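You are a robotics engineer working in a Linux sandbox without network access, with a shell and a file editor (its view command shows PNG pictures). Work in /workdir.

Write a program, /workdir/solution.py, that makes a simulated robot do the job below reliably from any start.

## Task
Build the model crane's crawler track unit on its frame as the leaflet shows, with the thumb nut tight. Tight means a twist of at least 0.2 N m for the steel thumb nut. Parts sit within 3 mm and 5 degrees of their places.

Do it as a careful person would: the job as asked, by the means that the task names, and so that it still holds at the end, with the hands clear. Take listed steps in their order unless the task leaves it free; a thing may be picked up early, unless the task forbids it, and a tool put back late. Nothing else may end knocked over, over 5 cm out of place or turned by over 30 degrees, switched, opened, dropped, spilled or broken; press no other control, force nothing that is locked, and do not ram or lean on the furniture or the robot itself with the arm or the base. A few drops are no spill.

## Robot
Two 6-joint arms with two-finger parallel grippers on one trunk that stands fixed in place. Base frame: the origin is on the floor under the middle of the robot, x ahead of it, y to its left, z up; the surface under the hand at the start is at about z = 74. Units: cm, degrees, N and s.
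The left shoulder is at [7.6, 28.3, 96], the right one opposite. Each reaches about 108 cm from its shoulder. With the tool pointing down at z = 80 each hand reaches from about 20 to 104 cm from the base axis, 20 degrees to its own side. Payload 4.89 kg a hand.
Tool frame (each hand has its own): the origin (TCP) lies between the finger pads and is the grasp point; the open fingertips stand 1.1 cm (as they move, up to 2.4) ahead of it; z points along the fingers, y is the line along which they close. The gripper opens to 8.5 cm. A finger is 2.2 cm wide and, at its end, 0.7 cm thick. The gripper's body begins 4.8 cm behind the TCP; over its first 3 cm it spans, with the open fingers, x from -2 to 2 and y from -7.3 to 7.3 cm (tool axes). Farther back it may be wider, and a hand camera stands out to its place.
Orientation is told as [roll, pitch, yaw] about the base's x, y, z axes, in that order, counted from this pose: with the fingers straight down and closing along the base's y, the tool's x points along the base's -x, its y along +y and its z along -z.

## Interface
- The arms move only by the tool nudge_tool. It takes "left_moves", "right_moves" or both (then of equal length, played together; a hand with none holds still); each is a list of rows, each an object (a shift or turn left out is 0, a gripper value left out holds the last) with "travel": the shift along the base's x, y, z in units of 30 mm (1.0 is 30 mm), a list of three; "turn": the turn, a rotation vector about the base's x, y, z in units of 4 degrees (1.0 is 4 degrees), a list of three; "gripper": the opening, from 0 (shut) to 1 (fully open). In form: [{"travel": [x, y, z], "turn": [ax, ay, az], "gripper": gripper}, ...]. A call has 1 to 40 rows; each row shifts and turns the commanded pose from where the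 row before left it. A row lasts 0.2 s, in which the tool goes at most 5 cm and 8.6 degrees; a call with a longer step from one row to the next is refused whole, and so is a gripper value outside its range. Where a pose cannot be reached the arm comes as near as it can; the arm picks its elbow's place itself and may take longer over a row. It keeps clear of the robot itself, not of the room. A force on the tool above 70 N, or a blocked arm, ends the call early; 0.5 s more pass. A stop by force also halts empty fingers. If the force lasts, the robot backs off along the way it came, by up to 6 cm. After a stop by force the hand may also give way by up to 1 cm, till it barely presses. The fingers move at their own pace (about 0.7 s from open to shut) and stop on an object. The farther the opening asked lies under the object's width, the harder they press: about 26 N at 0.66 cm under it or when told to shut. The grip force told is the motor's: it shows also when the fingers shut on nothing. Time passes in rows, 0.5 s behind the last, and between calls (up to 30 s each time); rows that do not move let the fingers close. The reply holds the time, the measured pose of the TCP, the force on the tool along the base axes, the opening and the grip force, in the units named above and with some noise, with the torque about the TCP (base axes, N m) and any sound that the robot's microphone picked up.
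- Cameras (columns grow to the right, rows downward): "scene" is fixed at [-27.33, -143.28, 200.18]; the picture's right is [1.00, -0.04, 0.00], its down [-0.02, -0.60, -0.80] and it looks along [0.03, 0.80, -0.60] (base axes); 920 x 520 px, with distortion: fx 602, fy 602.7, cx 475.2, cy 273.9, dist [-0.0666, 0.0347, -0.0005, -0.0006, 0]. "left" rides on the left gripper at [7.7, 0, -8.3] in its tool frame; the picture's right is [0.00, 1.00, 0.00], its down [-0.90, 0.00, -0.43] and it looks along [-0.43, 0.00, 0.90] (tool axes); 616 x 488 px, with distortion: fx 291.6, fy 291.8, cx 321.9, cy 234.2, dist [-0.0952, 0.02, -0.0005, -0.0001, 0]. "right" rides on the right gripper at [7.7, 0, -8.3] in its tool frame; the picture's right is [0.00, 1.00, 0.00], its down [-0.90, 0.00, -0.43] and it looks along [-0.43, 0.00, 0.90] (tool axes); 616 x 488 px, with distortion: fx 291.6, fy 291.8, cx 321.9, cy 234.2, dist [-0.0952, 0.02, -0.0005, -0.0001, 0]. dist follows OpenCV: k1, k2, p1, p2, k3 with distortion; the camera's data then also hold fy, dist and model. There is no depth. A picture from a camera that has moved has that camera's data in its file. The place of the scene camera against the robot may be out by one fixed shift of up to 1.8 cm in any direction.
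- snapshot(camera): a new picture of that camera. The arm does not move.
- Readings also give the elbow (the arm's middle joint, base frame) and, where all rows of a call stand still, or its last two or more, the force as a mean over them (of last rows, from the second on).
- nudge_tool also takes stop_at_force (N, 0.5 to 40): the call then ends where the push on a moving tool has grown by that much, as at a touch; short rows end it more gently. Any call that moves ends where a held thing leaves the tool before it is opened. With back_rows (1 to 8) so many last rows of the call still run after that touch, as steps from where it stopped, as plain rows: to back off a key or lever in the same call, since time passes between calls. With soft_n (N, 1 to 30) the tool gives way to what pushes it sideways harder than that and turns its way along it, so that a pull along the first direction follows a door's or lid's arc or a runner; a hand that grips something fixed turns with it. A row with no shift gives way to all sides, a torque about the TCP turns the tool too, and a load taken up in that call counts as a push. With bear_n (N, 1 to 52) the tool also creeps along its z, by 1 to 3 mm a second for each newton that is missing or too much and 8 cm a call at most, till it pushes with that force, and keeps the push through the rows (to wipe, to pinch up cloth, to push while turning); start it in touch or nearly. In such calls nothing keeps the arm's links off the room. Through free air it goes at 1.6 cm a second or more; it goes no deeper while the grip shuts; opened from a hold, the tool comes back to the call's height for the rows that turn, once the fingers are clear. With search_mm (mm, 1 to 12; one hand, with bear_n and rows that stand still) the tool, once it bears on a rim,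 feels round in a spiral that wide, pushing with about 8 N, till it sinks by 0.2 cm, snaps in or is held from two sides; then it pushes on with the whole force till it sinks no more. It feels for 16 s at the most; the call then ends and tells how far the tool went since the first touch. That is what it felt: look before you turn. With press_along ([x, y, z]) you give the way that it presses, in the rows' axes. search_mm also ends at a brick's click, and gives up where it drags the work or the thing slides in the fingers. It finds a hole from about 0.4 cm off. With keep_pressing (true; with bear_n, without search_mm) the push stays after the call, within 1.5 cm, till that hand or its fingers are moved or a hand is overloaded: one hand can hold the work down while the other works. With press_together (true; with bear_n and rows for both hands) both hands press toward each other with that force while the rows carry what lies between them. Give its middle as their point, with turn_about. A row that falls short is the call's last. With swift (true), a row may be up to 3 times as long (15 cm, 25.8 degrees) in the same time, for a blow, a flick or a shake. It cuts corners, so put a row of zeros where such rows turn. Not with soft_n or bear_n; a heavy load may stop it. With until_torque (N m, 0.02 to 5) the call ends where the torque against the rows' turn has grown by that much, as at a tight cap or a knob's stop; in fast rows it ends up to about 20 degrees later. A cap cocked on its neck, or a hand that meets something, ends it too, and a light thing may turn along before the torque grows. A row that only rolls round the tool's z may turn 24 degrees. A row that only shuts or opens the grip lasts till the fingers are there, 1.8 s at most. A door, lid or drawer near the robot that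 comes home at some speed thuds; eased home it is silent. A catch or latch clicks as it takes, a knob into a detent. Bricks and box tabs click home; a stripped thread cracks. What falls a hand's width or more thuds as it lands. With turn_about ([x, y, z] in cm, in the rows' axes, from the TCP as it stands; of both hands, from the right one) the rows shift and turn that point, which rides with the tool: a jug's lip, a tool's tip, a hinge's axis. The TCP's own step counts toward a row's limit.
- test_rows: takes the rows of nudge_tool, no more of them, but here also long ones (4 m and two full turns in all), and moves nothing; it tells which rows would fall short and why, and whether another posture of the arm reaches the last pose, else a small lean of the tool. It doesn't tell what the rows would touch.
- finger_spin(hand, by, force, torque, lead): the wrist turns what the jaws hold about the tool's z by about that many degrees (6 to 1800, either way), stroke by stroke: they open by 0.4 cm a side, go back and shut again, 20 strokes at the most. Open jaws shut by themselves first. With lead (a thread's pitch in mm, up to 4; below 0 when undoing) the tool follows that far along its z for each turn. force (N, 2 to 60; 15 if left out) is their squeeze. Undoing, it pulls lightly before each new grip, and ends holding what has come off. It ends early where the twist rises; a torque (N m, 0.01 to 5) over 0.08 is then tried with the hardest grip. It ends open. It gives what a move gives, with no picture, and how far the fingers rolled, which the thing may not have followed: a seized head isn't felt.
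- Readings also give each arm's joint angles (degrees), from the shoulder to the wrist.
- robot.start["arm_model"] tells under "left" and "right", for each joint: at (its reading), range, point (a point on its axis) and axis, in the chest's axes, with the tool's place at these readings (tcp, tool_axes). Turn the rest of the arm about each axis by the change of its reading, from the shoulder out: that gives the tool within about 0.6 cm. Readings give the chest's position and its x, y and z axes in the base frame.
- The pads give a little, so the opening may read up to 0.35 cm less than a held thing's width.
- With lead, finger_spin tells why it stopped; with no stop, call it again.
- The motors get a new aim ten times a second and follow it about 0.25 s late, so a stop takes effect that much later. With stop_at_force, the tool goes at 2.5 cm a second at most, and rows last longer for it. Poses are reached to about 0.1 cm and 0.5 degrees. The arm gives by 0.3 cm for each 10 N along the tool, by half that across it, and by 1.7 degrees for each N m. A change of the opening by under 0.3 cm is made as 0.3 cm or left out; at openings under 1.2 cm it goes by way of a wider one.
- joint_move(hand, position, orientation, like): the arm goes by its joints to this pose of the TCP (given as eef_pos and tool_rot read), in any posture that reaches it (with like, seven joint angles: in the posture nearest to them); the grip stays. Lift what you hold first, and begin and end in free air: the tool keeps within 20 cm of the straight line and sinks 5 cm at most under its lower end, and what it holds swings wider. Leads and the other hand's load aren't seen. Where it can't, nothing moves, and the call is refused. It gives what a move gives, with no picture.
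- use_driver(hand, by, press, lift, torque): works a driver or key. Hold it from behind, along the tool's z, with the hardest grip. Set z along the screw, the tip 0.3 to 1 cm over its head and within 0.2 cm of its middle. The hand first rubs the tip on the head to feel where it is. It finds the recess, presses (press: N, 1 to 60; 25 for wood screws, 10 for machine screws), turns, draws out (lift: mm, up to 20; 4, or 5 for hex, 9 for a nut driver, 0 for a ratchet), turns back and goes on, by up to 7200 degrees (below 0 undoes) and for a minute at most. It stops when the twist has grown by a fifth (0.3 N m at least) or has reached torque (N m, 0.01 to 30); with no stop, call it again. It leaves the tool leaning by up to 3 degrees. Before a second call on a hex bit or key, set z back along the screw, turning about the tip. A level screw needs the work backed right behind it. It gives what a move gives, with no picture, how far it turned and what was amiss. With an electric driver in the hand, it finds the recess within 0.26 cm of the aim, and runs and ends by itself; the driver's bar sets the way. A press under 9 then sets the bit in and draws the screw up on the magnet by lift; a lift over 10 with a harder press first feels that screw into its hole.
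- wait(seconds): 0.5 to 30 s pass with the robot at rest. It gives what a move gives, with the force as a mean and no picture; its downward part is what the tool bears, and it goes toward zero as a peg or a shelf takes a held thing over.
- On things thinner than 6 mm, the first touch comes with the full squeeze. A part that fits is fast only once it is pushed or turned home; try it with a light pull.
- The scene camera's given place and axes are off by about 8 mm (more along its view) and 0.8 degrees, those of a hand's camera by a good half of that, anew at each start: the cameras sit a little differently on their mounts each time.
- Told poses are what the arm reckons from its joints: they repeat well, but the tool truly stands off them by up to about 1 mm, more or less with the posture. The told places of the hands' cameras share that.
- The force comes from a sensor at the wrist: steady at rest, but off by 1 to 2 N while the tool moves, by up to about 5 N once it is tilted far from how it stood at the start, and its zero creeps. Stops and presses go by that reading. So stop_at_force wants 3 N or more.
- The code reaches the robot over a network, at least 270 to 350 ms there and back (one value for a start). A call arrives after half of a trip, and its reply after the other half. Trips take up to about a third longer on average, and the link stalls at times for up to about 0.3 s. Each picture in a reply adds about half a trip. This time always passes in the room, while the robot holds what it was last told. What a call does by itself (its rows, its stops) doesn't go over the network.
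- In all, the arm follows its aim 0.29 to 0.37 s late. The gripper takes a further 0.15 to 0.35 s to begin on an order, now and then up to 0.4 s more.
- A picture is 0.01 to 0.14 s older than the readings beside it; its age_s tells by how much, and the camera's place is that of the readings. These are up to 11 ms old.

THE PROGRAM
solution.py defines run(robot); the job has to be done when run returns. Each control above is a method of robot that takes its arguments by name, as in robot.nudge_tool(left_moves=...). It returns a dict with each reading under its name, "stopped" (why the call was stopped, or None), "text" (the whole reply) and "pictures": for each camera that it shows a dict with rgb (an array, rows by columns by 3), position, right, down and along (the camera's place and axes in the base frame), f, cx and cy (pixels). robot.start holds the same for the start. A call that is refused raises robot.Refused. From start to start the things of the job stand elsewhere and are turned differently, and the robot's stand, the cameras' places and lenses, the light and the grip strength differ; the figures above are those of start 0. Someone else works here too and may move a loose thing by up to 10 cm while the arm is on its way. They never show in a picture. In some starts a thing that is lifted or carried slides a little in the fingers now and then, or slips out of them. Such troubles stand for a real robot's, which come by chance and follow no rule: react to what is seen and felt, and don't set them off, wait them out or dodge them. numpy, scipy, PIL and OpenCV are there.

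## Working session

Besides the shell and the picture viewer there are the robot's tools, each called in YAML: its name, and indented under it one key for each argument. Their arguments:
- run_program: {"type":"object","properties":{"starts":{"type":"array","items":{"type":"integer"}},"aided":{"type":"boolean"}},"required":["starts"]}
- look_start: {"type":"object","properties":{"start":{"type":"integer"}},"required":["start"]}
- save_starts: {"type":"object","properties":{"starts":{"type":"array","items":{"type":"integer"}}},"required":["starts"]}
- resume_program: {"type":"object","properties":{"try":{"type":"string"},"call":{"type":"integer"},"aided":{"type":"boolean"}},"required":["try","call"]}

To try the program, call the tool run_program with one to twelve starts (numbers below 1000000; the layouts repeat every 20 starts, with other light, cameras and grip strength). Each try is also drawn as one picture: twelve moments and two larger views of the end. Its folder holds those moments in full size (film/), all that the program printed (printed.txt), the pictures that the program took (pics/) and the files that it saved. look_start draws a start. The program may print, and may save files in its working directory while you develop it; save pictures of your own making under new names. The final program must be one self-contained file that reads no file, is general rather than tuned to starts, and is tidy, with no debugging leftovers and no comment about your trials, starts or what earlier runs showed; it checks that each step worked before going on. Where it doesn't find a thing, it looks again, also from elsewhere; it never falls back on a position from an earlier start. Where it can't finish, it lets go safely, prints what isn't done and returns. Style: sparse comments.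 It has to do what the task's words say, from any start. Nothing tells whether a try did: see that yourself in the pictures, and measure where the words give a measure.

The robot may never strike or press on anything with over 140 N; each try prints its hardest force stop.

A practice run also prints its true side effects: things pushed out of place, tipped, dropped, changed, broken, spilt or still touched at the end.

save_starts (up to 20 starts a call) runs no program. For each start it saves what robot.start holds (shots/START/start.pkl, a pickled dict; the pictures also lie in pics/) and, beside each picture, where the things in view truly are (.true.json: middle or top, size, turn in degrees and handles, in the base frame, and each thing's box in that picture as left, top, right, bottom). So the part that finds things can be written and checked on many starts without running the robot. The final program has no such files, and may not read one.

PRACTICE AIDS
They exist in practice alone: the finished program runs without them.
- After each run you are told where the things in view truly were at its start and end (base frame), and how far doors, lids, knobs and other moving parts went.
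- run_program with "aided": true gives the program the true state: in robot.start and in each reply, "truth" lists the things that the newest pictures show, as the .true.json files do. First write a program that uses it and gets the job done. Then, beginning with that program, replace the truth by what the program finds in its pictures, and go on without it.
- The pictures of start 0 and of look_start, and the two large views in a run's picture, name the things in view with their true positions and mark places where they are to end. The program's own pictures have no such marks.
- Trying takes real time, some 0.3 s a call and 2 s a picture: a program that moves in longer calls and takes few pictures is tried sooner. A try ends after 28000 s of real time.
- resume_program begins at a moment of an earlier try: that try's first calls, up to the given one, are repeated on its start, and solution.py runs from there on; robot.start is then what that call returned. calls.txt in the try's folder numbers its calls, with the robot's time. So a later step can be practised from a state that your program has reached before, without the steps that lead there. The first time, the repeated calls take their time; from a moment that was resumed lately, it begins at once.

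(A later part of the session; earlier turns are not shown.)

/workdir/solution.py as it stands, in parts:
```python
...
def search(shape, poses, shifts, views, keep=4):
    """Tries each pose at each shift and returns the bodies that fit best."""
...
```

run_program:
  starts: [110,111,112,113,114,115,116,117,118,119,120,121]

```text
start 110: the program ran to its end; ended at 747 s after 259 calls; force stops 0; side effects: none; picture: runs/031_start110/film.png
truly, at the start (base frame, cm): drive sprocket middle [47.6, 7.6, 75.9], turned -172.0 degrees; idler wheel middle [68.4, 18.8, 76.2], turned 12.0 degrees; road wheel middle [49.0, 26.3, 76.2], turned 10.0 degrees; road wheel middle [48.8, 20.9, 76.2], turned -91.0 degrees; crawler track middle [66.3, 3.0, 76.2], turned 89.0 degrees; guard plate middle [62.0, -15.3, 76.4], turned 0.0 degrees; steel thumb nut middle [47.5, -21.9, 75.1], turned -157.0 degrees; teal club t-shirt middle [70.4, -45.7, 77.5], its own corners (two of the hem, then the upper outer ends) [[73.0, -50.0, 74.1], [69.3, -46.0, 74.1], [72.9, -34.7, 74.1], [73.8, -42.7, 74.1]], the middle of its top edge [72.3, -43.3, 80.6], 16% lying open; track frame middle [57.5, 1.5, 77.5], turned -90.0 degrees; teal club t-shirt middle [70.1, 43.1, 77.8], its own corners (two of the hem, then the upper outer ends) [[61.9, 44.4, 74.2], [71.1, 45.8, 74.1], [72.0, 33.1, 74.1], [64.5, 50.7, 74.1]], the middle of its top edge [79.1, 37.2, 74.1], 16% lying open; track kit board middle [61.0, 1.5, 75.0], turned -90.0 degrees; track leaflet middle [87.1, 4.2, 87.3], turned -92.0 degrees
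truly, at the end (base frame, cm): drive sprocket middle [57.5, 7.8, 76.8], turned 89.0 degrees; idler wheel middle [57.4, -4.8, 76.8], turned -16.0 degrees; road wheel middle [57.0, 3.6, 76.8], turned -30.0 degrees; road wheel middle [57.0, -0.6, 76.8], turned -161.0 degrees; crawler track middle [57.6, 1.4, 76.8], turned 89.0 degrees; guard plate middle [58.0, 1.5, 78.2], turned -90.0 degrees; steel thumb nut middle [58.6, 1.5, 79.3], turned -41.0 degrees; folded club t-shirt middle [39.0, -66.3, 77.1], turned -89.0 degrees; folded club t-shirt middle [39.8, -65.8, 75.0], turned -91.0 degrees; teal club t-shirt middle [70.1, 43.1, 77.8], its own corners (two of the hem, then the upper outer ends) [[61.9, 44.4, 74.2], [71.1, 45.8, 74.1], [72.0, 33.1, 74.1], [64.5, 50.7, 74.1]], the middle of its top edge [79.1, 37.2, 74.1], 16% lying open; teal club t-shirt middle [70.4, -45.7, 77.5], its own corners (two of the hem, then the upper outer ends) [[73.0, -50.0, 74.1], [69.3, -46.0, 74.1], [72.9, -34.7, 74.1], [73.8, -42.7, 74.1]], the middle of its top edge [72.3, -43.3, 80.6], 16% lying open
The track unit is built and the thumb nut is tight (0.39 N m).

start 111: the program ran to its end; ended at 759 s after 297 calls; force stops 0; side effects: none; picture: runs/031_start111/film.png
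truly, at the start (base frame, cm): drive sprocket middle [51.9, 23.3, 75.6], turned 25.0 degrees; idler wheel middle [76.4, 26.9, 76.2], turned 108.0 degrees; road wheel middle [52.4, 31.3, 75.6], turned -161.0 degrees; road wheel middle [59.9, 31.7, 76.2], turned 35.0 degrees; crawler track middle [73.0, 6.5, 76.2], turned -90.0 degrees; guard plate middle [67.0, -10.3, 76.4], turned 0.0 degrees; steel thumb nut middle [53.7, 7.6, 76.0], turned 118.0 degrees; track frame middle [62.5, 6.5, 77.5], turned -90.0 degrees; track kit board middle [66.0, 6.5, 75.0], turned -90.0 degrees; track leaflet middle [91.1, 6.7, 87.3], turned -91.0 degrees; teal club t-shirt middle [75.1, 48.1, 77.8], its own corners (two of the hem, then the upper outer ends) [[66.9, 49.4, 74.2], [76.1, 50.8, 74.1], [77.0, 38.1, 74.1], [69.5, 55.7, 74.1]], the middle of its top edge [84.1, 42.2, 74.1], 16% lying open
truly, at the end (base frame, cm): drive sprocket middle [62.6, 12.8, 76.8], turned -1.0 degrees; idler wheel middle [62.5, 0.2, 76.8], turned 84.0 degrees; road wheel middle [62.0, 4.4, 76.8], turned -131.0 degrees; road wheel middle [62.0, 8.6, 76.8], turned -31.0 degrees; crawler track middle [62.6, 6.5, 76.8], turned -90.0 degrees; guard plate middle [63.0, 6.5, 78.2], turned -91.0 degrees; steel thumb nut middle [63.6, 6.5, 79.3], turned 103.0 degrees; folded club t-shirt middle [44.0, -61.3, 77.1], turned -89.0 degrees; folded club t-shirt middle [44.8, -60.8, 75.0], turned -91.0 degrees; teal club t-shirt middle [75.1, 48.1, 77.8], its own corners (two of the hem, then the upper outer ends) [[66.9, 49.4, 74.2], [76.1, 50.8, 74.1], [77.0, 38.1, 74.1], [69.5, 55.7, 74.1]], the middle of its top edge [84.1, 42.2, 74.1], 16% lying open; teal club t-shirt middle [75.4, -40.7, 77.5],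 its own corners (two of the hem, then the upper outer ends) [[78.0, -45.0, 74.1], [74.3, -41.0, 74.1], [77.9, -29.7, 74.1], [78.8, -37.7, 74.1]], the middle of its top edge [77.3, -38.3, 80.6], 16% lying open
The track unit is built and the thumb nut is tight (0.33 N m).

start 112: the program ran to its end; ended at 781 s after 280 calls; force stops 0; side effects: none; picture: runs/031_start112/film.png
truly, at the start (base frame, cm): drive sprocket middle [54.6, 11.0, 76.2], turned 144.0 degrees; idler wheel middle [73.2, 15.8, 76.2], turned 61.0 degrees; road wheel middle [52.4, 19.6, 75.6], turned -131.0 degrees; road wheel middle [64.5, 22.4, 76.2], turned 37.0 degrees; crawler track middle [73.0, -3.5, 76.2], turned -90.0 degrees; guard plate middle [67.0, -20.3, 76.4], turned 0.0 degrees; steel thumb nut middle [57.0, -22.1, 76.0], turned 167.0 degrees; track frame middle [62.5, -3.5, 77.5], turned -90.0 degrees; teal club t-shirt middle [75.1, 38.1, 77.8], its own corners (two of the hem, then the upper outer ends) [[66.9, 39.4, 74.2], [76.1, 40.8, 74.1], [77.0, 28.1, 74.1], [69.5, 45.7, 74.1]], the middle of its top edge [84.1, 32.2, 74.1], 16% lying open; track kit board middle [66.0, -3.5, 75.0], turned -90.0 degrees; track leaflet middle [92.3, -6.0, 87.3], turned -91.0 degrees
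truly, at the end (base frame, cm): drive sprocket middle [62.5, 2.8, 76.8], turned 90.0 degrees; idler wheel middle [62.5, -9.8, 76.8], turned 35.0 degrees; road wheel middle [62.0, -5.5, 76.8], turned 160.0 degrees; road wheel middle [62.0, -1.3, 76.8], turned -20.0 degrees; crawler track middle [62.6, -3.5, 76.8], turned -91.0 degrees; guard plate middle [63.0, -3.5, 78.2], turned -90.0 degrees; steel thumb nut middle [63.6, -3.5, 79.3], turned -165.0 degrees; folded club t-shirt middle [44.0, -71.3, 77.1], turned -89.0 degrees; folded club t-shirt middle [44.8, -70.8, 75.0], turned -91.0 degrees; teal club t-shirt middle [75.1, 38.1, 77.8], its own corners (two of the hem, then the upper outer ends) [[66.9, 39.4, 74.2], [76.1, 40.8, 74.1], [77.0, 28.1, 74.1], [69.5, 45.7, 74.1]], the middle of its top edge [84.1, 32.2, 74.1], 16% lying open; teal club t-shirt middle [75.4, -50.7, 77.5], its own corners (two of the hem, then the upper outer ends) [[78.0, -55.0, 74.1], [74.3, -51.0, 74.1], [77.9, -39.7, 74.1], [78.8, -47.7, 74.1]], the middle of its top edge [77.3, -48.3, 80.6], 16% lying open
The road wheel is not in the fingers.
Looking again for the thumb nut.
The track unit is built and the thumb nut is tight (0.41 N m).

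start 113: the program ran to its end; ended at 868 s after 341 calls; force stops 0; side effects: none; picture: runs/031_start113/film.png
truly, at the start (base frame, cm): drive sprocket middle [57.3, -15.0, 75.7], turned -33.0 degrees; idler wheel middle [81.6, 6.6, 76.2], turned 170.0 degrees; road wheel middle [63.0, 17.3, 76.2], turned -25.0 degrees; road wheel middle [64.7, 7.3, 76.2], turned -135.0 degrees; crawler track middle [78.0, -8.5, 76.2], turned -90.0 degrees; guard plate middle [72.0, -25.3, 76.4], turned 0.0 degrees; steel thumb nut middle [61.6, -0.8, 76.0], turned -13.0 degrees; teal club t-shirt middle [80.1, 33.1, 77.8], its own corners (two of the hem, then the upper outer ends) [[71.9, 34.4, 74.2], [81.1, 35.8, 74.1], [82.0, 23.1, 74.1], [74.5, 40.7, 74.1]], the middle of its top edge [89.1, 27.2, 74.1], 16% lying open; teal club t-shirt middle [80.4, -55.7, 77.5], its own corners (two of the hem, then the upper outer ends) [[83.0, -60.0, 74.1], [79.3, -56.0, 74.1], [82.9, -44.7, 74.1], [83.8, -52.7, 74.1]], the middle of its top edge [82.3, -53.3, 80.6], 16% lying open; track frame middle [67.5, -8.5, 77.5], turned -90.0 degrees; track kit board middle [71.0, -8.5, 75.0], turned -90.0 degrees
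truly, at the end (base frame, cm): drive sprocket middle [67.6, -2.2, 76.8], turned -1.0 degrees; idler wheel middle [67.5, -14.8, 76.8], turned 154.0 degrees; road wheel middle [67.1, -6.4, 76.8], turned -80.0 degrees; road wheel middle [67.0, -10.6, 76.8], turned -100.0 degrees; crawler track middle [67.6, -8.5, 76.8], turned -91.0 degrees; guard plate middle [68.0, -8.5, 78.2], turned -90.0 degrees; steel thumb nut middle [68.6, -8.5, 79.3], turned -5.0 degrees; folded club t-shirt middle [49.0, -76.3, 77.1], turned -89.0 degrees; folded club t-shirt middle [49.8, -75.8, 75.0], turned -91.0 degrees
The track unit is built and the thumb nut is tight (0.27 N m).

start 114: the program ran to its end; ended at 780 s after 280 calls; force stops 0; side effects: none; picture: runs/031_start114/film.png
truly, at the start (base frame, cm): drive sprocket middle [64.7, 18.0, 76.2], turned -177.0 degrees; idler wheel middle [79.9, 15.9, 76.2], turned -115.0 degrees; road wheel middle [73.1, 23.7, 76.2], turned 83.0 degrees; road wheel middle [66.3, 12.3, 76.2], turned -173.0 degrees; crawler track middle [83.0, 1.5, 76.2], turned -90.0 degrees; guard plate middle [77.0, -15.3, 76.4], turned 0.0 degrees; steel thumb nut middle [66.8, -22.6, 76.0], turned 28.0 degrees; teal club t-shirt middle [85.1, 43.1, 77.8], its own corners (two of the hem, then the upper outer ends) [[76.9, 44.4, 74.2], [86.1, 45.8, 74.1], [87.0, 33.1, 74.1], [79.5, 50.7, 74.1]], the middle of its top edge [94.1, 37.2, 74.1], 16% lying open; track frame middle [72.5, 1.5, 77.5], turned -90.0 degrees; track kit board middle [76.0, 1.5, 75.0], turned -90.0 degrees
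truly, at the end (base frame, cm): drive sprocket middle [72.6, 7.8, 76.8], turned 180.0 degrees; idler wheel middle [72.5, -4.8, 76.8], turned -136.0 degrees; road wheel middle [72.0, -0.6, 76.8], turned 180.0 degrees; road wheel middle [72.0, 3.6, 76.8], turned 130.0 degrees; crawler track middle [72.5, 1.5, 76.8], turned -90.0 degrees; guard plate middle [73.0, 1.5, 78.2], turned -91.0 degrees; steel thumb nut middle [73.6, 1.5, 79.3], turned 12.0 degrees; folded club t-shirt middle [54.0, -66.3, 77.1], turned -89.0 degrees; folded club t-shirt middle [54.8, -65.8, 75.0], turned -91.0 degrees
truly, parts that move: brown carton back bottom flap turns from 90 (shut) to 0 (open) degrees: 0 at the start, 0 to 0 on the way, 0 at the end
The guard plate is not in the fingers.
Looking again for the guard plate.
The track unit is built and the thumb nut is tight (0.44 N m).

start 115: the program ran to its end; ended at 852 s after 331 calls; force stops 0; side effects: none; picture: runs/031_start115/film.png
truly, at the start (base frame, cm): drive sprocket middle [64.2, 34.1, 76.2], turned -173.0 degrees; idler wheel middle [78.5, 31.8, 76.2], turned -165.0 degrees; road wheel middle [57.5, 4.9, 75.7], turned -161.0 degrees; road wheel middle [57.4, 25.0, 75.7], turned -172.0 degrees; crawler track middle [78.0, 11.5, 76.2], turned -90.0 degrees; guard plate middle [72.0, -5.3, 76.4], turned 0.0 degrees; steel thumb nut middle [59.4, -3.6, 76.0], turned 26.0 degrees; teal club t-shirt middle [80.1, 53.1, 77.8], its own corners (two of the hem, then the upper outer ends) [[71.9, 54.4, 74.2], [81.1, 55.8, 74.1], [82.0, 43.1, 74.1], [74.5, 60.7, 74.1]], the middle of its top edge [89.1, 47.2, 74.1], 16% lying open; track frame middle [67.5, 11.5, 77.5], turned -90.0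 degrees; track kit board middle [71.0, 11.5, 75.0], turned -90.0 degrees; teal club t-shirt middle [80.4, -35.7, 77.5], its own corners (two of the hem, then the upper outer ends) [[83.0, -40.0, 74.1], [79.3, -36.0, 74.1], [82.9, -24.7, 74.1], [83.8, -32.7, 74.1]], the middle of its top edge [82.3, -33.3, 80.6], 16% lying open
truly, at the end (base frame, cm): drive sprocket middle [67.5, 17.9, 76.8], turned 89.0 degrees; idler wheel middle [67.4, 5.3, 76.8], turned 170.0 degrees; road wheel middle [67.0, 13.7, 76.8], turned 20.0 degrees; road wheel middle [67.0, 9.5, 76.8], turned 99.0 degrees; crawler track middle [67.4, 11.6, 76.8], turned -90.0 degrees; guard plate middle [68.0, 11.5, 78.2], turned -91.0 degrees; steel thumb nut middle [68.6, 11.5, 79.3], turned 15.0 degrees; folded club t-shirt middle [49.0, -56.3, 77.1], turned -89.0 degrees; folded club t-shirt middle [49.8, -55.8, 75.0], turned -91.0 degrees
The track unit is built and the thumb nut is tight (0.27 N m).

start 116: the program ran to its end; ended at 815 s after 326 calls; force stops 0; side effects: none; picture: runs/031_start116/film.png
truly, at the start (base frame, cm): drive sprocket middle [50.1, -6.3, 76.2], turned -158.0 degrees; idler wheel middle [68.3, 15.6, 76.2], turned 81.0 degrees; road wheel middle [55.8, 14.3, 76.2], turned 107.0 degrees; road wheel middle [67.5, 21.7, 76.2], turned -58.0 degrees; crawler track middle [68.0, -3.5, 76.2], turned -90.0 degrees; guard plate middle [62.0, -20.3, 76.4], turned 0.0 degrees; steel thumb nut middle [50.6, -16.7, 76.0], turned 15.0 degrees; track frame middle [57.5, -3.5, 77.5], turned -90.0 degrees; track kit board middle [61.0, -3.5, 75.0], turned -90.0 degrees; teal club t-shirt middle [70.1, 38.1, 77.8], its own corners (two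 of the hem, then the upper outer ends) [[61.9, 39.4, 74.2], [71.1, 40.8, 74.1], [72.0, 28.1, 74.1], [64.5, 45.7, 74.1]], the middle of its top edge [79.1, 32.2, 74.1], 16% lying open; teal club t-shirt middle [70.4, -50.7, 77.5], its own corners (two of the hem, then the upper outer ends) [[73.0, -55.0, 74.1], [69.3, -51.0, 74.1], [72.9, -39.7, 74.1], [73.8, -47.7, 74.1]], the middle of its top edge [72.3, -48.3, 80.6], 16% lying open; track leaflet middle [86.5, -2.0, 87.3], turned -87.0 degrees
truly, at the end (base frame, cm): drive sprocket middle [57.6, 2.8, 76.8], turned 180.0 degrees; idler wheel middle [57.5, -9.7, 76.8], turned 65.0 degrees; road wheel middle [57.0, -5.5, 76.8], turned 37.0 degrees; road wheel middle [57.1, -1.3, 76.8], turned -125.0 degrees; crawler track middle [57.6, -3.4, 76.8], turned -91.0 degrees; guard plate middle [58.0, -3.5, 78.2], turned -91.0 degrees; steel thumb nut middle [58.6, -3.5, 79.3], turned -6.0 degrees; folded club t-shirt middle [39.0, -71.3, 77.1], turned -89.0 degrees; folded club t-shirt middle [39.8, -70.8, 75.0], turned -91.0 degrees; teal club t-shirt middle [70.4, -50.7, 77.5], its own corners (two of the hem, then the upper outer ends) [[73.0, -55.0, 74.1], [69.3, -51.0, 74.1], [72.9, -39.7, 74.1], [73.8, -47.7, 74.1]], the middle of its top edge [72.3, -48.3, 80.6], 16% lying open; teal club t-shirt middle [70.1, 38.1, 77.8], its own corners (two of the hem, then the upper outer ends) [[61.9, 39.4, 74.2], [71.1, 40.8, 74.1], [72.0, 28.1, 74.1], [64.5, 45.7, 74.1]], the middle of its top edge [79.1, 32.2, 74.1], 16% lying open
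The track unit is built and the thumb nut is tight (0.27 N m).

start 117: the program ran to its end; ended at 901 s after 364 calls; force stops 0; side effects: none; picture: runs/031_start117/film.png
truly, at the start (base frame, cm): drive sprocket middle [62.4, 0.2, 75.8], turned 81.0 degrees; idler wheel middle [76.3, 10.0, 76.2], turned -54.0 degrees; road wheel middle [63.6, 14.1, 76.2], turned -112.0 degrees; road wheel middle [83.9, 13.8, 76.2], turned -151.0 degrees; crawler track middle [83.0, -8.5, 76.2], turned -90.0 degrees; guard plate middle [77.0, -25.3, 76.4], turned 0.0 degrees; steel thumb nut middle [61.9, -22.0, 74.7], turned -60.0 degrees; teal club t-shirt middle [85.1, 33.1, 77.8], its own corners (two of the hem, then the upper outer ends) [[76.9, 34.4, 74.2], [86.1, 35.8, 74.1], [87.0, 23.1, 74.1], [79.5, 40.7, 74.1]], the middle of its top edge [94.1, 27.2, 74.1], 16% lying open; teal club t-shirt middle [85.4, -55.7, 77.5], its own corners (two of the hem, then the upper outer ends) [[88.0, -60.0, 74.1], [84.3, -56.0, 74.1], [87.9, -44.7, 74.1], [88.8, -52.7, 74.1]], the middle of its top edge [87.3, -53.3, 80.6], 16% lying open; track frame middle [72.5, -8.5, 77.5], turned -90.0 degrees; track kit board middle [76.0, -8.5, 75.0], turned -90.0 degrees
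truly, at the end (base frame, cm): drive sprocket middle [72.6, -2.2, 76.8], turned 180.0 degrees; idler wheel middle [72.5, -14.7, 76.8], turned -40.0 degrees; road wheel middle [72.0, -10.5, 76.8], turned -81.0 degrees; road wheel middle [72.1, -6.3, 76.8], turned 151.0 degrees; crawler track middle [72.6, -8.5, 76.8], turned -90.0 degrees; guard plate middle [73.0, -8.5, 78.2], turned -91.0 degrees; steel thumb nut middle [73.6, -8.5, 79.3], turned -61.0 degrees; folded club t-shirt middle [54.0, -76.3, 77.1], turned -89.0 degrees; folded club t-shirt middle [54.8, -75.8, 75.0], turned -91.0 degrees
The idler wheel is not in the fingers.
Looking again for the idler wheel.
The track unit is built and the thumb nut is tight (0.26 N m).

start 118: the program ran to its end; ended at 766 s after 260 calls; force stops 0; side effects: none; picture: runs/031_start118/film.png
truly, at the start (base frame, cm): drive sprocket middle [56.6, 18.6, 76.2], turned 158.0 degrees; idler wheel middle [67.9, 18.2, 76.2], turned -153.0 degrees; road wheel middle [47.4, 14.7, 75.7], turned -79.0 degrees; road wheel middle [49.1, 24.8, 76.2], turned 160.0 degrees; crawler track middle [69.9, -1.6, 76.2], turned -91.0 degrees; guard plate middle [62.0, -15.3, 76.4], turned 0.0 degrees; steel thumb nut middle [47.5, -3.3, 75.2], turned 100.0 degrees; teal club t-shirt middle [70.1, 43.1, 77.8], its own corners (two of the hem, then the upper outer ends) [[61.9, 44.4, 74.2], [71.1, 45.8, 74.1], [72.0, 33.1, 74.1], [64.5, 50.7, 74.1]], the middle of its top edge [79.1, 37.2, 74.1], 16% lying open; track leaflet middle [85.6, -4.4, 87.3], turned -93.0 degrees; track frame middle [57.5, 1.5, 77.5], turned -90.0 degrees; track kit board middle [61.0, 1.5, 75.0], turned -90.0 degrees; teal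 club t-shirt middle [70.4, -45.7, 77.5], its own corners (two of the hem, then the upper outer ends) [[73.0, -50.0, 74.1], [69.3, -46.0, 74.1], [72.9, -34.7, 74.1], [73.8, -42.7, 74.1]], the middle of its top edge [72.3, -43.3, 80.6], 16% lying open
truly, at the end (base frame, cm): drive sprocket middle [57.6, 7.8, 76.8], turned 90.0 degrees; idler wheel middle [57.5, -4.8, 76.8], turned -175.0 degrees; road wheel middle [57.0, -0.6, 76.8], turned -160.0 degrees; road wheel middle [57.0, 3.6, 76.8], turned 100.0 degrees; crawler track middle [57.5, 1.4, 76.8], turned -91.0 degrees; guard plate middle [58.0, 1.5, 78.2], turned -91.0 degrees; steel thumb nut middle [58.6, 1.5, 79.3], turned 167.0 degrees; folded club t-shirt middle [39.0, -66.3, 77.1], turned -89.0 degrees; folded club t-shirt middle [39.8, -65.8, 75.0], turned -91.0 degrees; teal club t-shirt middle [70.1, 43.1, 77.8], its own corners (two of the hem, then the upper outer ends) [[61.9, 44.4, 74.2], [71.1, 45.8, 74.1], [72.0, 33.1, 74.1], [64.5, 50.7, 74.1]], the middle of its top edge [79.1, 37.2, 74.1], 16% lying open; teal club t-shirt middle [70.4, -45.7, 77.5], its own corners (two of the hem, then the upper outer ends) [[73.0, -50.0, 74.1], [69.3, -46.0, 74.1], [72.9, -34.7, 74.1], [73.8, -42.7, 74.1]], the middle of its top edge [72.3, -43.3, 80.6], 16% lying open
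The track unit is built and the thumb nut is tight (0.31 N m).

start 119: the program ran to its end; ended at 750 s after 267 calls; force stops 0; side effects: none; picture: runs/031_start119/film.png
truly, at the start (base frame, cm): drive sprocket middle [50.3, 21.3, 76.2], turned -15.0 degrees; idler wheel middle [63.0, 25.5, 76.2], turned 135.0 degrees; road wheel middle [56.4, 25.2, 76.2], turned 82.0 degrees; road wheel middle [52.7, 31.8, 76.2], turned -156.0 degrees; crawler track middle [68.0, 6.5, 76.2], turned -90.0 degrees; guard plate middle [62.0, -10.3, 76.4], turned 0.0 degrees; steel thumb nut middle [47.4, -18.5, 75.0], turned -4.0 degrees; teal club t-shirt middle [70.1, 48.1, 77.8], its own corners (two of the hem, then the upper outer ends) [[61.9, 49.4, 74.2], [71.1, 50.8, 74.1], [72.0, 38.1, 74.1], [64.5, 55.7, 74.1]], the middle of its top edge [79.1, 42.2, 74.1], 16% lying open; track frame middle [57.5, 6.5, 77.5], turned -90.0 degrees; track kit board middle [61.0, 6.5, 75.0], turned -90.0 degrees; track leaflet middle [84.9, 13.0, 87.3], turned -90.0 degrees; teal club t-shirt middle [70.4, -40.7, 77.5], its own corners (two of the hem, then the upper outer ends) [[73.0, -45.0, 74.1], [69.3, -41.0, 74.1], [72.9, -29.7, 74.1], [73.8, -37.7, 74.1]], the middle of its top edge [72.3, -38.3, 80.6], 16% lying open
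truly, at the end (base frame, cm): drive sprocket middle [57.5, 12.7, 76.8], turned -91.0 degrees; idler wheel middle [57.4, 0.1, 76.8], turned 109.0 degrees; road wheel middle [56.9, 4.3, 76.8], turned 0.0 degrees; road wheel middle [57.0, 8.5, 76.8], turned 139.0 degrees; crawler track middle [57.5, 6.4, 76.8], turned -91.0 degrees; guard plate middle [58.0, 6.4, 78.2], turned -91.0 degrees; steel thumb nut middle [58.6, 6.4, 79.3], turned -140.0 degrees; folded club t-shirt middle [39.0, -61.3, 77.1], turned -89.0 degrees; folded club t-shirt middle [39.8, -60.8, 75.0], turned -91.0 degrees; teal club t-shirt middle [70.1, 48.1, 77.8], its own corners (two of the hem, then the upper outer ends) [[61.9, 49.4, 74.2], [71.1, 50.8, 74.1], [72.0, 38.1, 74.1], [64.5, 55.7, 74.1]], the middle of its top edge [79.1, 42.2, 74.1], 16% lying open; teal club t-shirt middle [70.4, -40.7, 77.5], its own corners (two of the hem, then the upper outer ends) [[73.0, -45.0, 74.1], [69.3, -41.0, 74.1], [72.9, -29.7, 74.1], [73.8, -37.7, 74.1]], the middle of its top edge [72.3, -38.3, 80.6], 16% lying open
The track unit is built and the thumb nut is tight (0.38 N m).

start 120: the program ran to its end; ended at 771 s after 263 calls; force stops 0; side effects: none; picture: runs/031_start120/film.png
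truly, at the start (base frame, cm): drive sprocket middle [48.6, -2.1, 76.2], turned -91.0 degrees; idler wheel middle [66.9, 17.3, 76.2], turned -41.0 degrees; road wheel middle [51.1, 18.6, 76.2], turned -17.0 degrees; road wheel middle [47.5, 12.2, 75.7], turned 127.0 degrees; crawler track middle [66.6, 2.6, 76.2], turned -84.0 degrees; guard plate middle [62.0, -20.3, 76.4], turned 0.0 degrees; steel thumb nut middle [50.9, -16.1, 76.0], turned 119.0 degrees; teal club t-shirt middle [70.1, 38.1, 77.8], its own corners (two of the hem, then the upper outer ends) [[61.9, 39.4, 74.2], [71.1, 40.8, 74.1], [72.0, 28.1, 74.1], [64.5, 45.7, 74.1]], the middle of its top edge [79.1, 32.2, 74.1], 16% lying open; teal club t-shirt middle [70.4, -50.7, 77.5], its own corners (two of the hem, then the upper outer ends) [[73.0, -55.0, 74.1], [69.3, -51.0, 74.1], [72.9, -39.7, 74.1], [73.8, -47.7, 74.1]], the middle of its top edge [72.3, -48.3, 80.6], 16% lying open; track frame middle [57.5, -3.5, 77.5], turned -90.0 degrees; track kit board middle [61.0, -3.5, 75.0], turned -90.0 degrees; track leaflet middle [85.1, -3.3, 87.3], turned -90.0 degrees
truly, at the end (base frame, cm): drive sprocket middle [57.5, 2.7, 76.8], turned -90.0 degrees; idler wheel middle [57.4, -9.8, 76.8], turned -65.0 degrees; road wheel middle [57.0, -1.4, 76.8], turned -68.0 degrees; road wheel middle [57.0, -5.6, 76.8], turned -150.0 degrees; crawler track middle [57.5, -3.5, 76.8], turned -90.0 degrees; guard plate middle [58.0, -3.6, 78.2], turned -91.0 degrees; steel thumb nut middle [58.6, -3.6, 79.3], turned 102.0 degrees; folded club t-shirt middle [39.0, -71.3, 77.1], turned -89.0 degrees; folded club t-shirt middle [39.8, -70.8, 75.0], turned -91.0 degrees; teal club t-shirt middle [70.1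, 38.1, 77.8], its own corners (two of the hem, then the upper outer ends) [[61.9, 39.4, 74.2], [71.1, 40.8, 74.1], [72.0, 28.1, 74.1], [64.5, 45.7, 74.1]], the middle of its top edge [79.1, 32.2, 74.1], 16% lying open; teal club t-shirt middle [70.4, -50.7, 77.5], its own corners (two of the hem, then the upper outer ends) [[73.0, -55.0, 74.1], [69.3, -51.0, 74.1], [72.9, -39.7, 74.1], [73.8, -47.7, 74.1]], the middle of its top edge [72.3, -48.3, 80.6], 16% lying open
The track unit is built and the thumb nut is tight (0.31 N m).

start 121: the program ran to its end; ended at 734 s after 262 calls; force stops 0; side effects: none; picture: runs/031_start121/film.png
truly, at the start (base frame, cm): drive sprocket middle [52.6, 9.7, 75.8], turned 111.0 degrees; idler wheel middle [71.0, 25.3, 76.2], turned 16.0 degrees; road wheel middle [61.4, 32.3, 76.2], turned 78.0 degrees; road wheel middle [52.4, 31.7, 75.6], turned -19.0 degrees; crawler track middle [73.0, 6.5, 76.2], turned -90.0 degrees; guard plate middle [67.0, -10.3, 76.4], turned 0.0 degrees; steel thumb nut middle [55.0, -0.8, 76.0], turned 29.0 degrees; teal club t-shirt middle [75.4, -40.7, 77.5], its own corners (two of the hem, then the upper outer ends) [[78.0, -45.0, 74.1], [74.3, -41.0, 74.1], [77.9, -29.7, 74.1], [78.8, -37.7, 74.1]], the middle of its top edge [77.3, -38.3, 80.6], 16% lying open; track frame middle [62.5, 6.5, 77.5], turned -90.0 degrees; track kit board middle [66.0, 6.5, 75.0], turned -90.0 degrees; teal club t-shirt middle [75.1, 48.1, 77.8], its own corners (two of the hem, then the upper outer ends) [[66.9, 49.4, 74.2], [76.1, 50.8, 74.1], [77.0, 38.1, 74.1], [69.5, 55.7, 74.1]], the middle of its top edge [84.1, 42.2, 74.1], 16% lying open; track leaflet middle [91.7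, 4.0, 87.3], turned -93.0 degrees
truly, at the end (base frame, cm): drive sprocket middle [62.5, 12.8, 76.8], turned 90.0 degrees; idler wheel middle [62.4, 0.3, 76.8], turned -5.0 degrees; road wheel middle [62.0, 4.5, 76.8], turned -10.0 degrees; road wheel middle [62.0, 8.7, 76.8], turned 39.0 degrees; crawler track middle [62.5, 6.6, 76.8], turned -90.0 degrees; guard plate middle [63.0, 6.6, 78.2], turned -91.0 degrees; steel thumb nut middle [63.6, 6.6, 79.3], turned 10.0 degrees; folded club t-shirt middle [44.0, -61.3, 77.1], turned -89.0 degrees; folded club t-shirt middle [44.8, -60.8, 75.0], turned -91.0 degrees; teal club t-shirt middle [75.1, 48.1, 77.8], its own corners (two of the hem, then the upper outer ends) [[66.9, 49.4, 74.2], [76.1, 50.8, 74.1], [77.0, 38.1, 74.1], [69.5, 55.7, 74.1]], the middle of its top edge [84.1, 42.2, 74.1], 16% lying open; teal club t-shirt middle [75.4, -40.7, 77.5], its own corners (two of the hem, then the upper outer ends) [[78.0, -45.0, 74.1], [74.3, -41.0, 74.1], [77.9, -29.7, 74.1], [78.8, -37.7, 74.1]], the middle of its top edge [77.3, -38.3, 80.6], 16% lying open
The track unit is built and the thumb nut is tight (0.33 N m).
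```

```bash
cd /workdir && cmp solution.py /tmp/final_031.py && echo same; grep -c "open(\|pickle\|truth" solution.py; python3 - <<'E'
import glob,re,cv2,numpy as np
ims=[]
for r in range(110,122):
    d=f'/workdir/runs/031_start{r}'
    if r in (110,112,114,117):
        s=''.join(l.split()[-1][0] for l in open(d+'/calls.txt') if l.strip()).split('f')[0]
        print(r,' '.join(str(len(m)) for m in s.split('s')[25:]))
    fs=sorted(glob.glob(d+'/pics/*.png')+glob.glob(d+'/pics/*.jpg'),key=lambda f:int(re.search(r'(\d+)_[a-z]+\.\w+$',f).group(1)))
    im=cv2.resize(cv2.imread(fs[-1])[60:330,110:530],(280,180),interpolation=cv2.INTER_AREA)
    cv2.putText(im,f"{r} {fs[-1].split('/')[-1]}",(3,14),0,0.45,(255,0,0),1); ims.append(im)
cv2.imwrite('/workdir/ends_031.png',np.vstack([np.hstack(ims[i:i+4]) for i in (0,4,8)]))
E
```

```text
same
0
110 1 1 4 1 6 1 1 1 1 4 1 6 1 1 1 1 4 1 6 1 1 1 1 4 1 6 1 1 1 1 4 1 7 1 2 1 1 4 1 6 1 1 1 1 4 6 1 1 4 1 8 1 3
112 1 1 3 1 7 1 1 1 1 4 1 6 1 1 1 1 4 1 5 1 1 1 1 4 2 1 1 3 1 5 1 2 1 1 4 1 6 1 1 1 1 4 1 6 1 1 1 1 1 1 1 1 1 1 1 2 1 1 2 1 1 4 1 7 1 2
114 1 1 4 1 7 1 1 1 1 3 1 6 1 1 1 1 3 1 6 1 1 1 1 4 1 6 1 1 1 2 3 1 6 1 2 2 1 3 2 1 1 1 1 1 1 2 1 1 1 1 1 2 1 1 4 2 5 1 1 1 1 3 1 7 1 2
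117 1 1 4 1 7 1 2 1 1 4 3 1 2 1 1 1 1 1 1 1 2 1 1 2 1 1 4 1 8 1 2 1 1 4 1 6 1 2 1 1 3 1 8 1 1 1 1 4 1 7 1 1 1 1 4 1 8 1 1 1 1 3 1 6 1 3
```

View /workdir/ends_031.png

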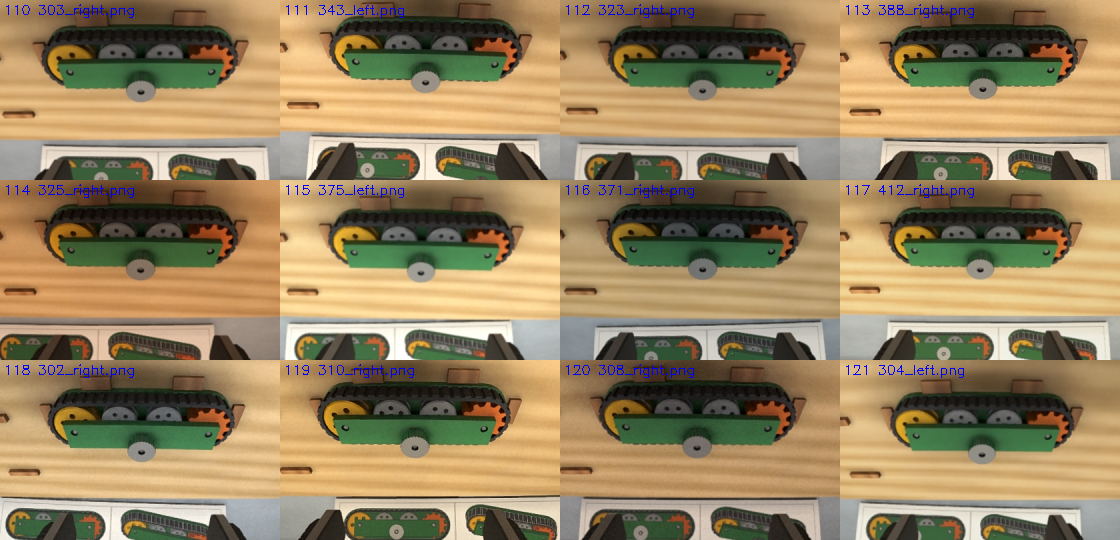

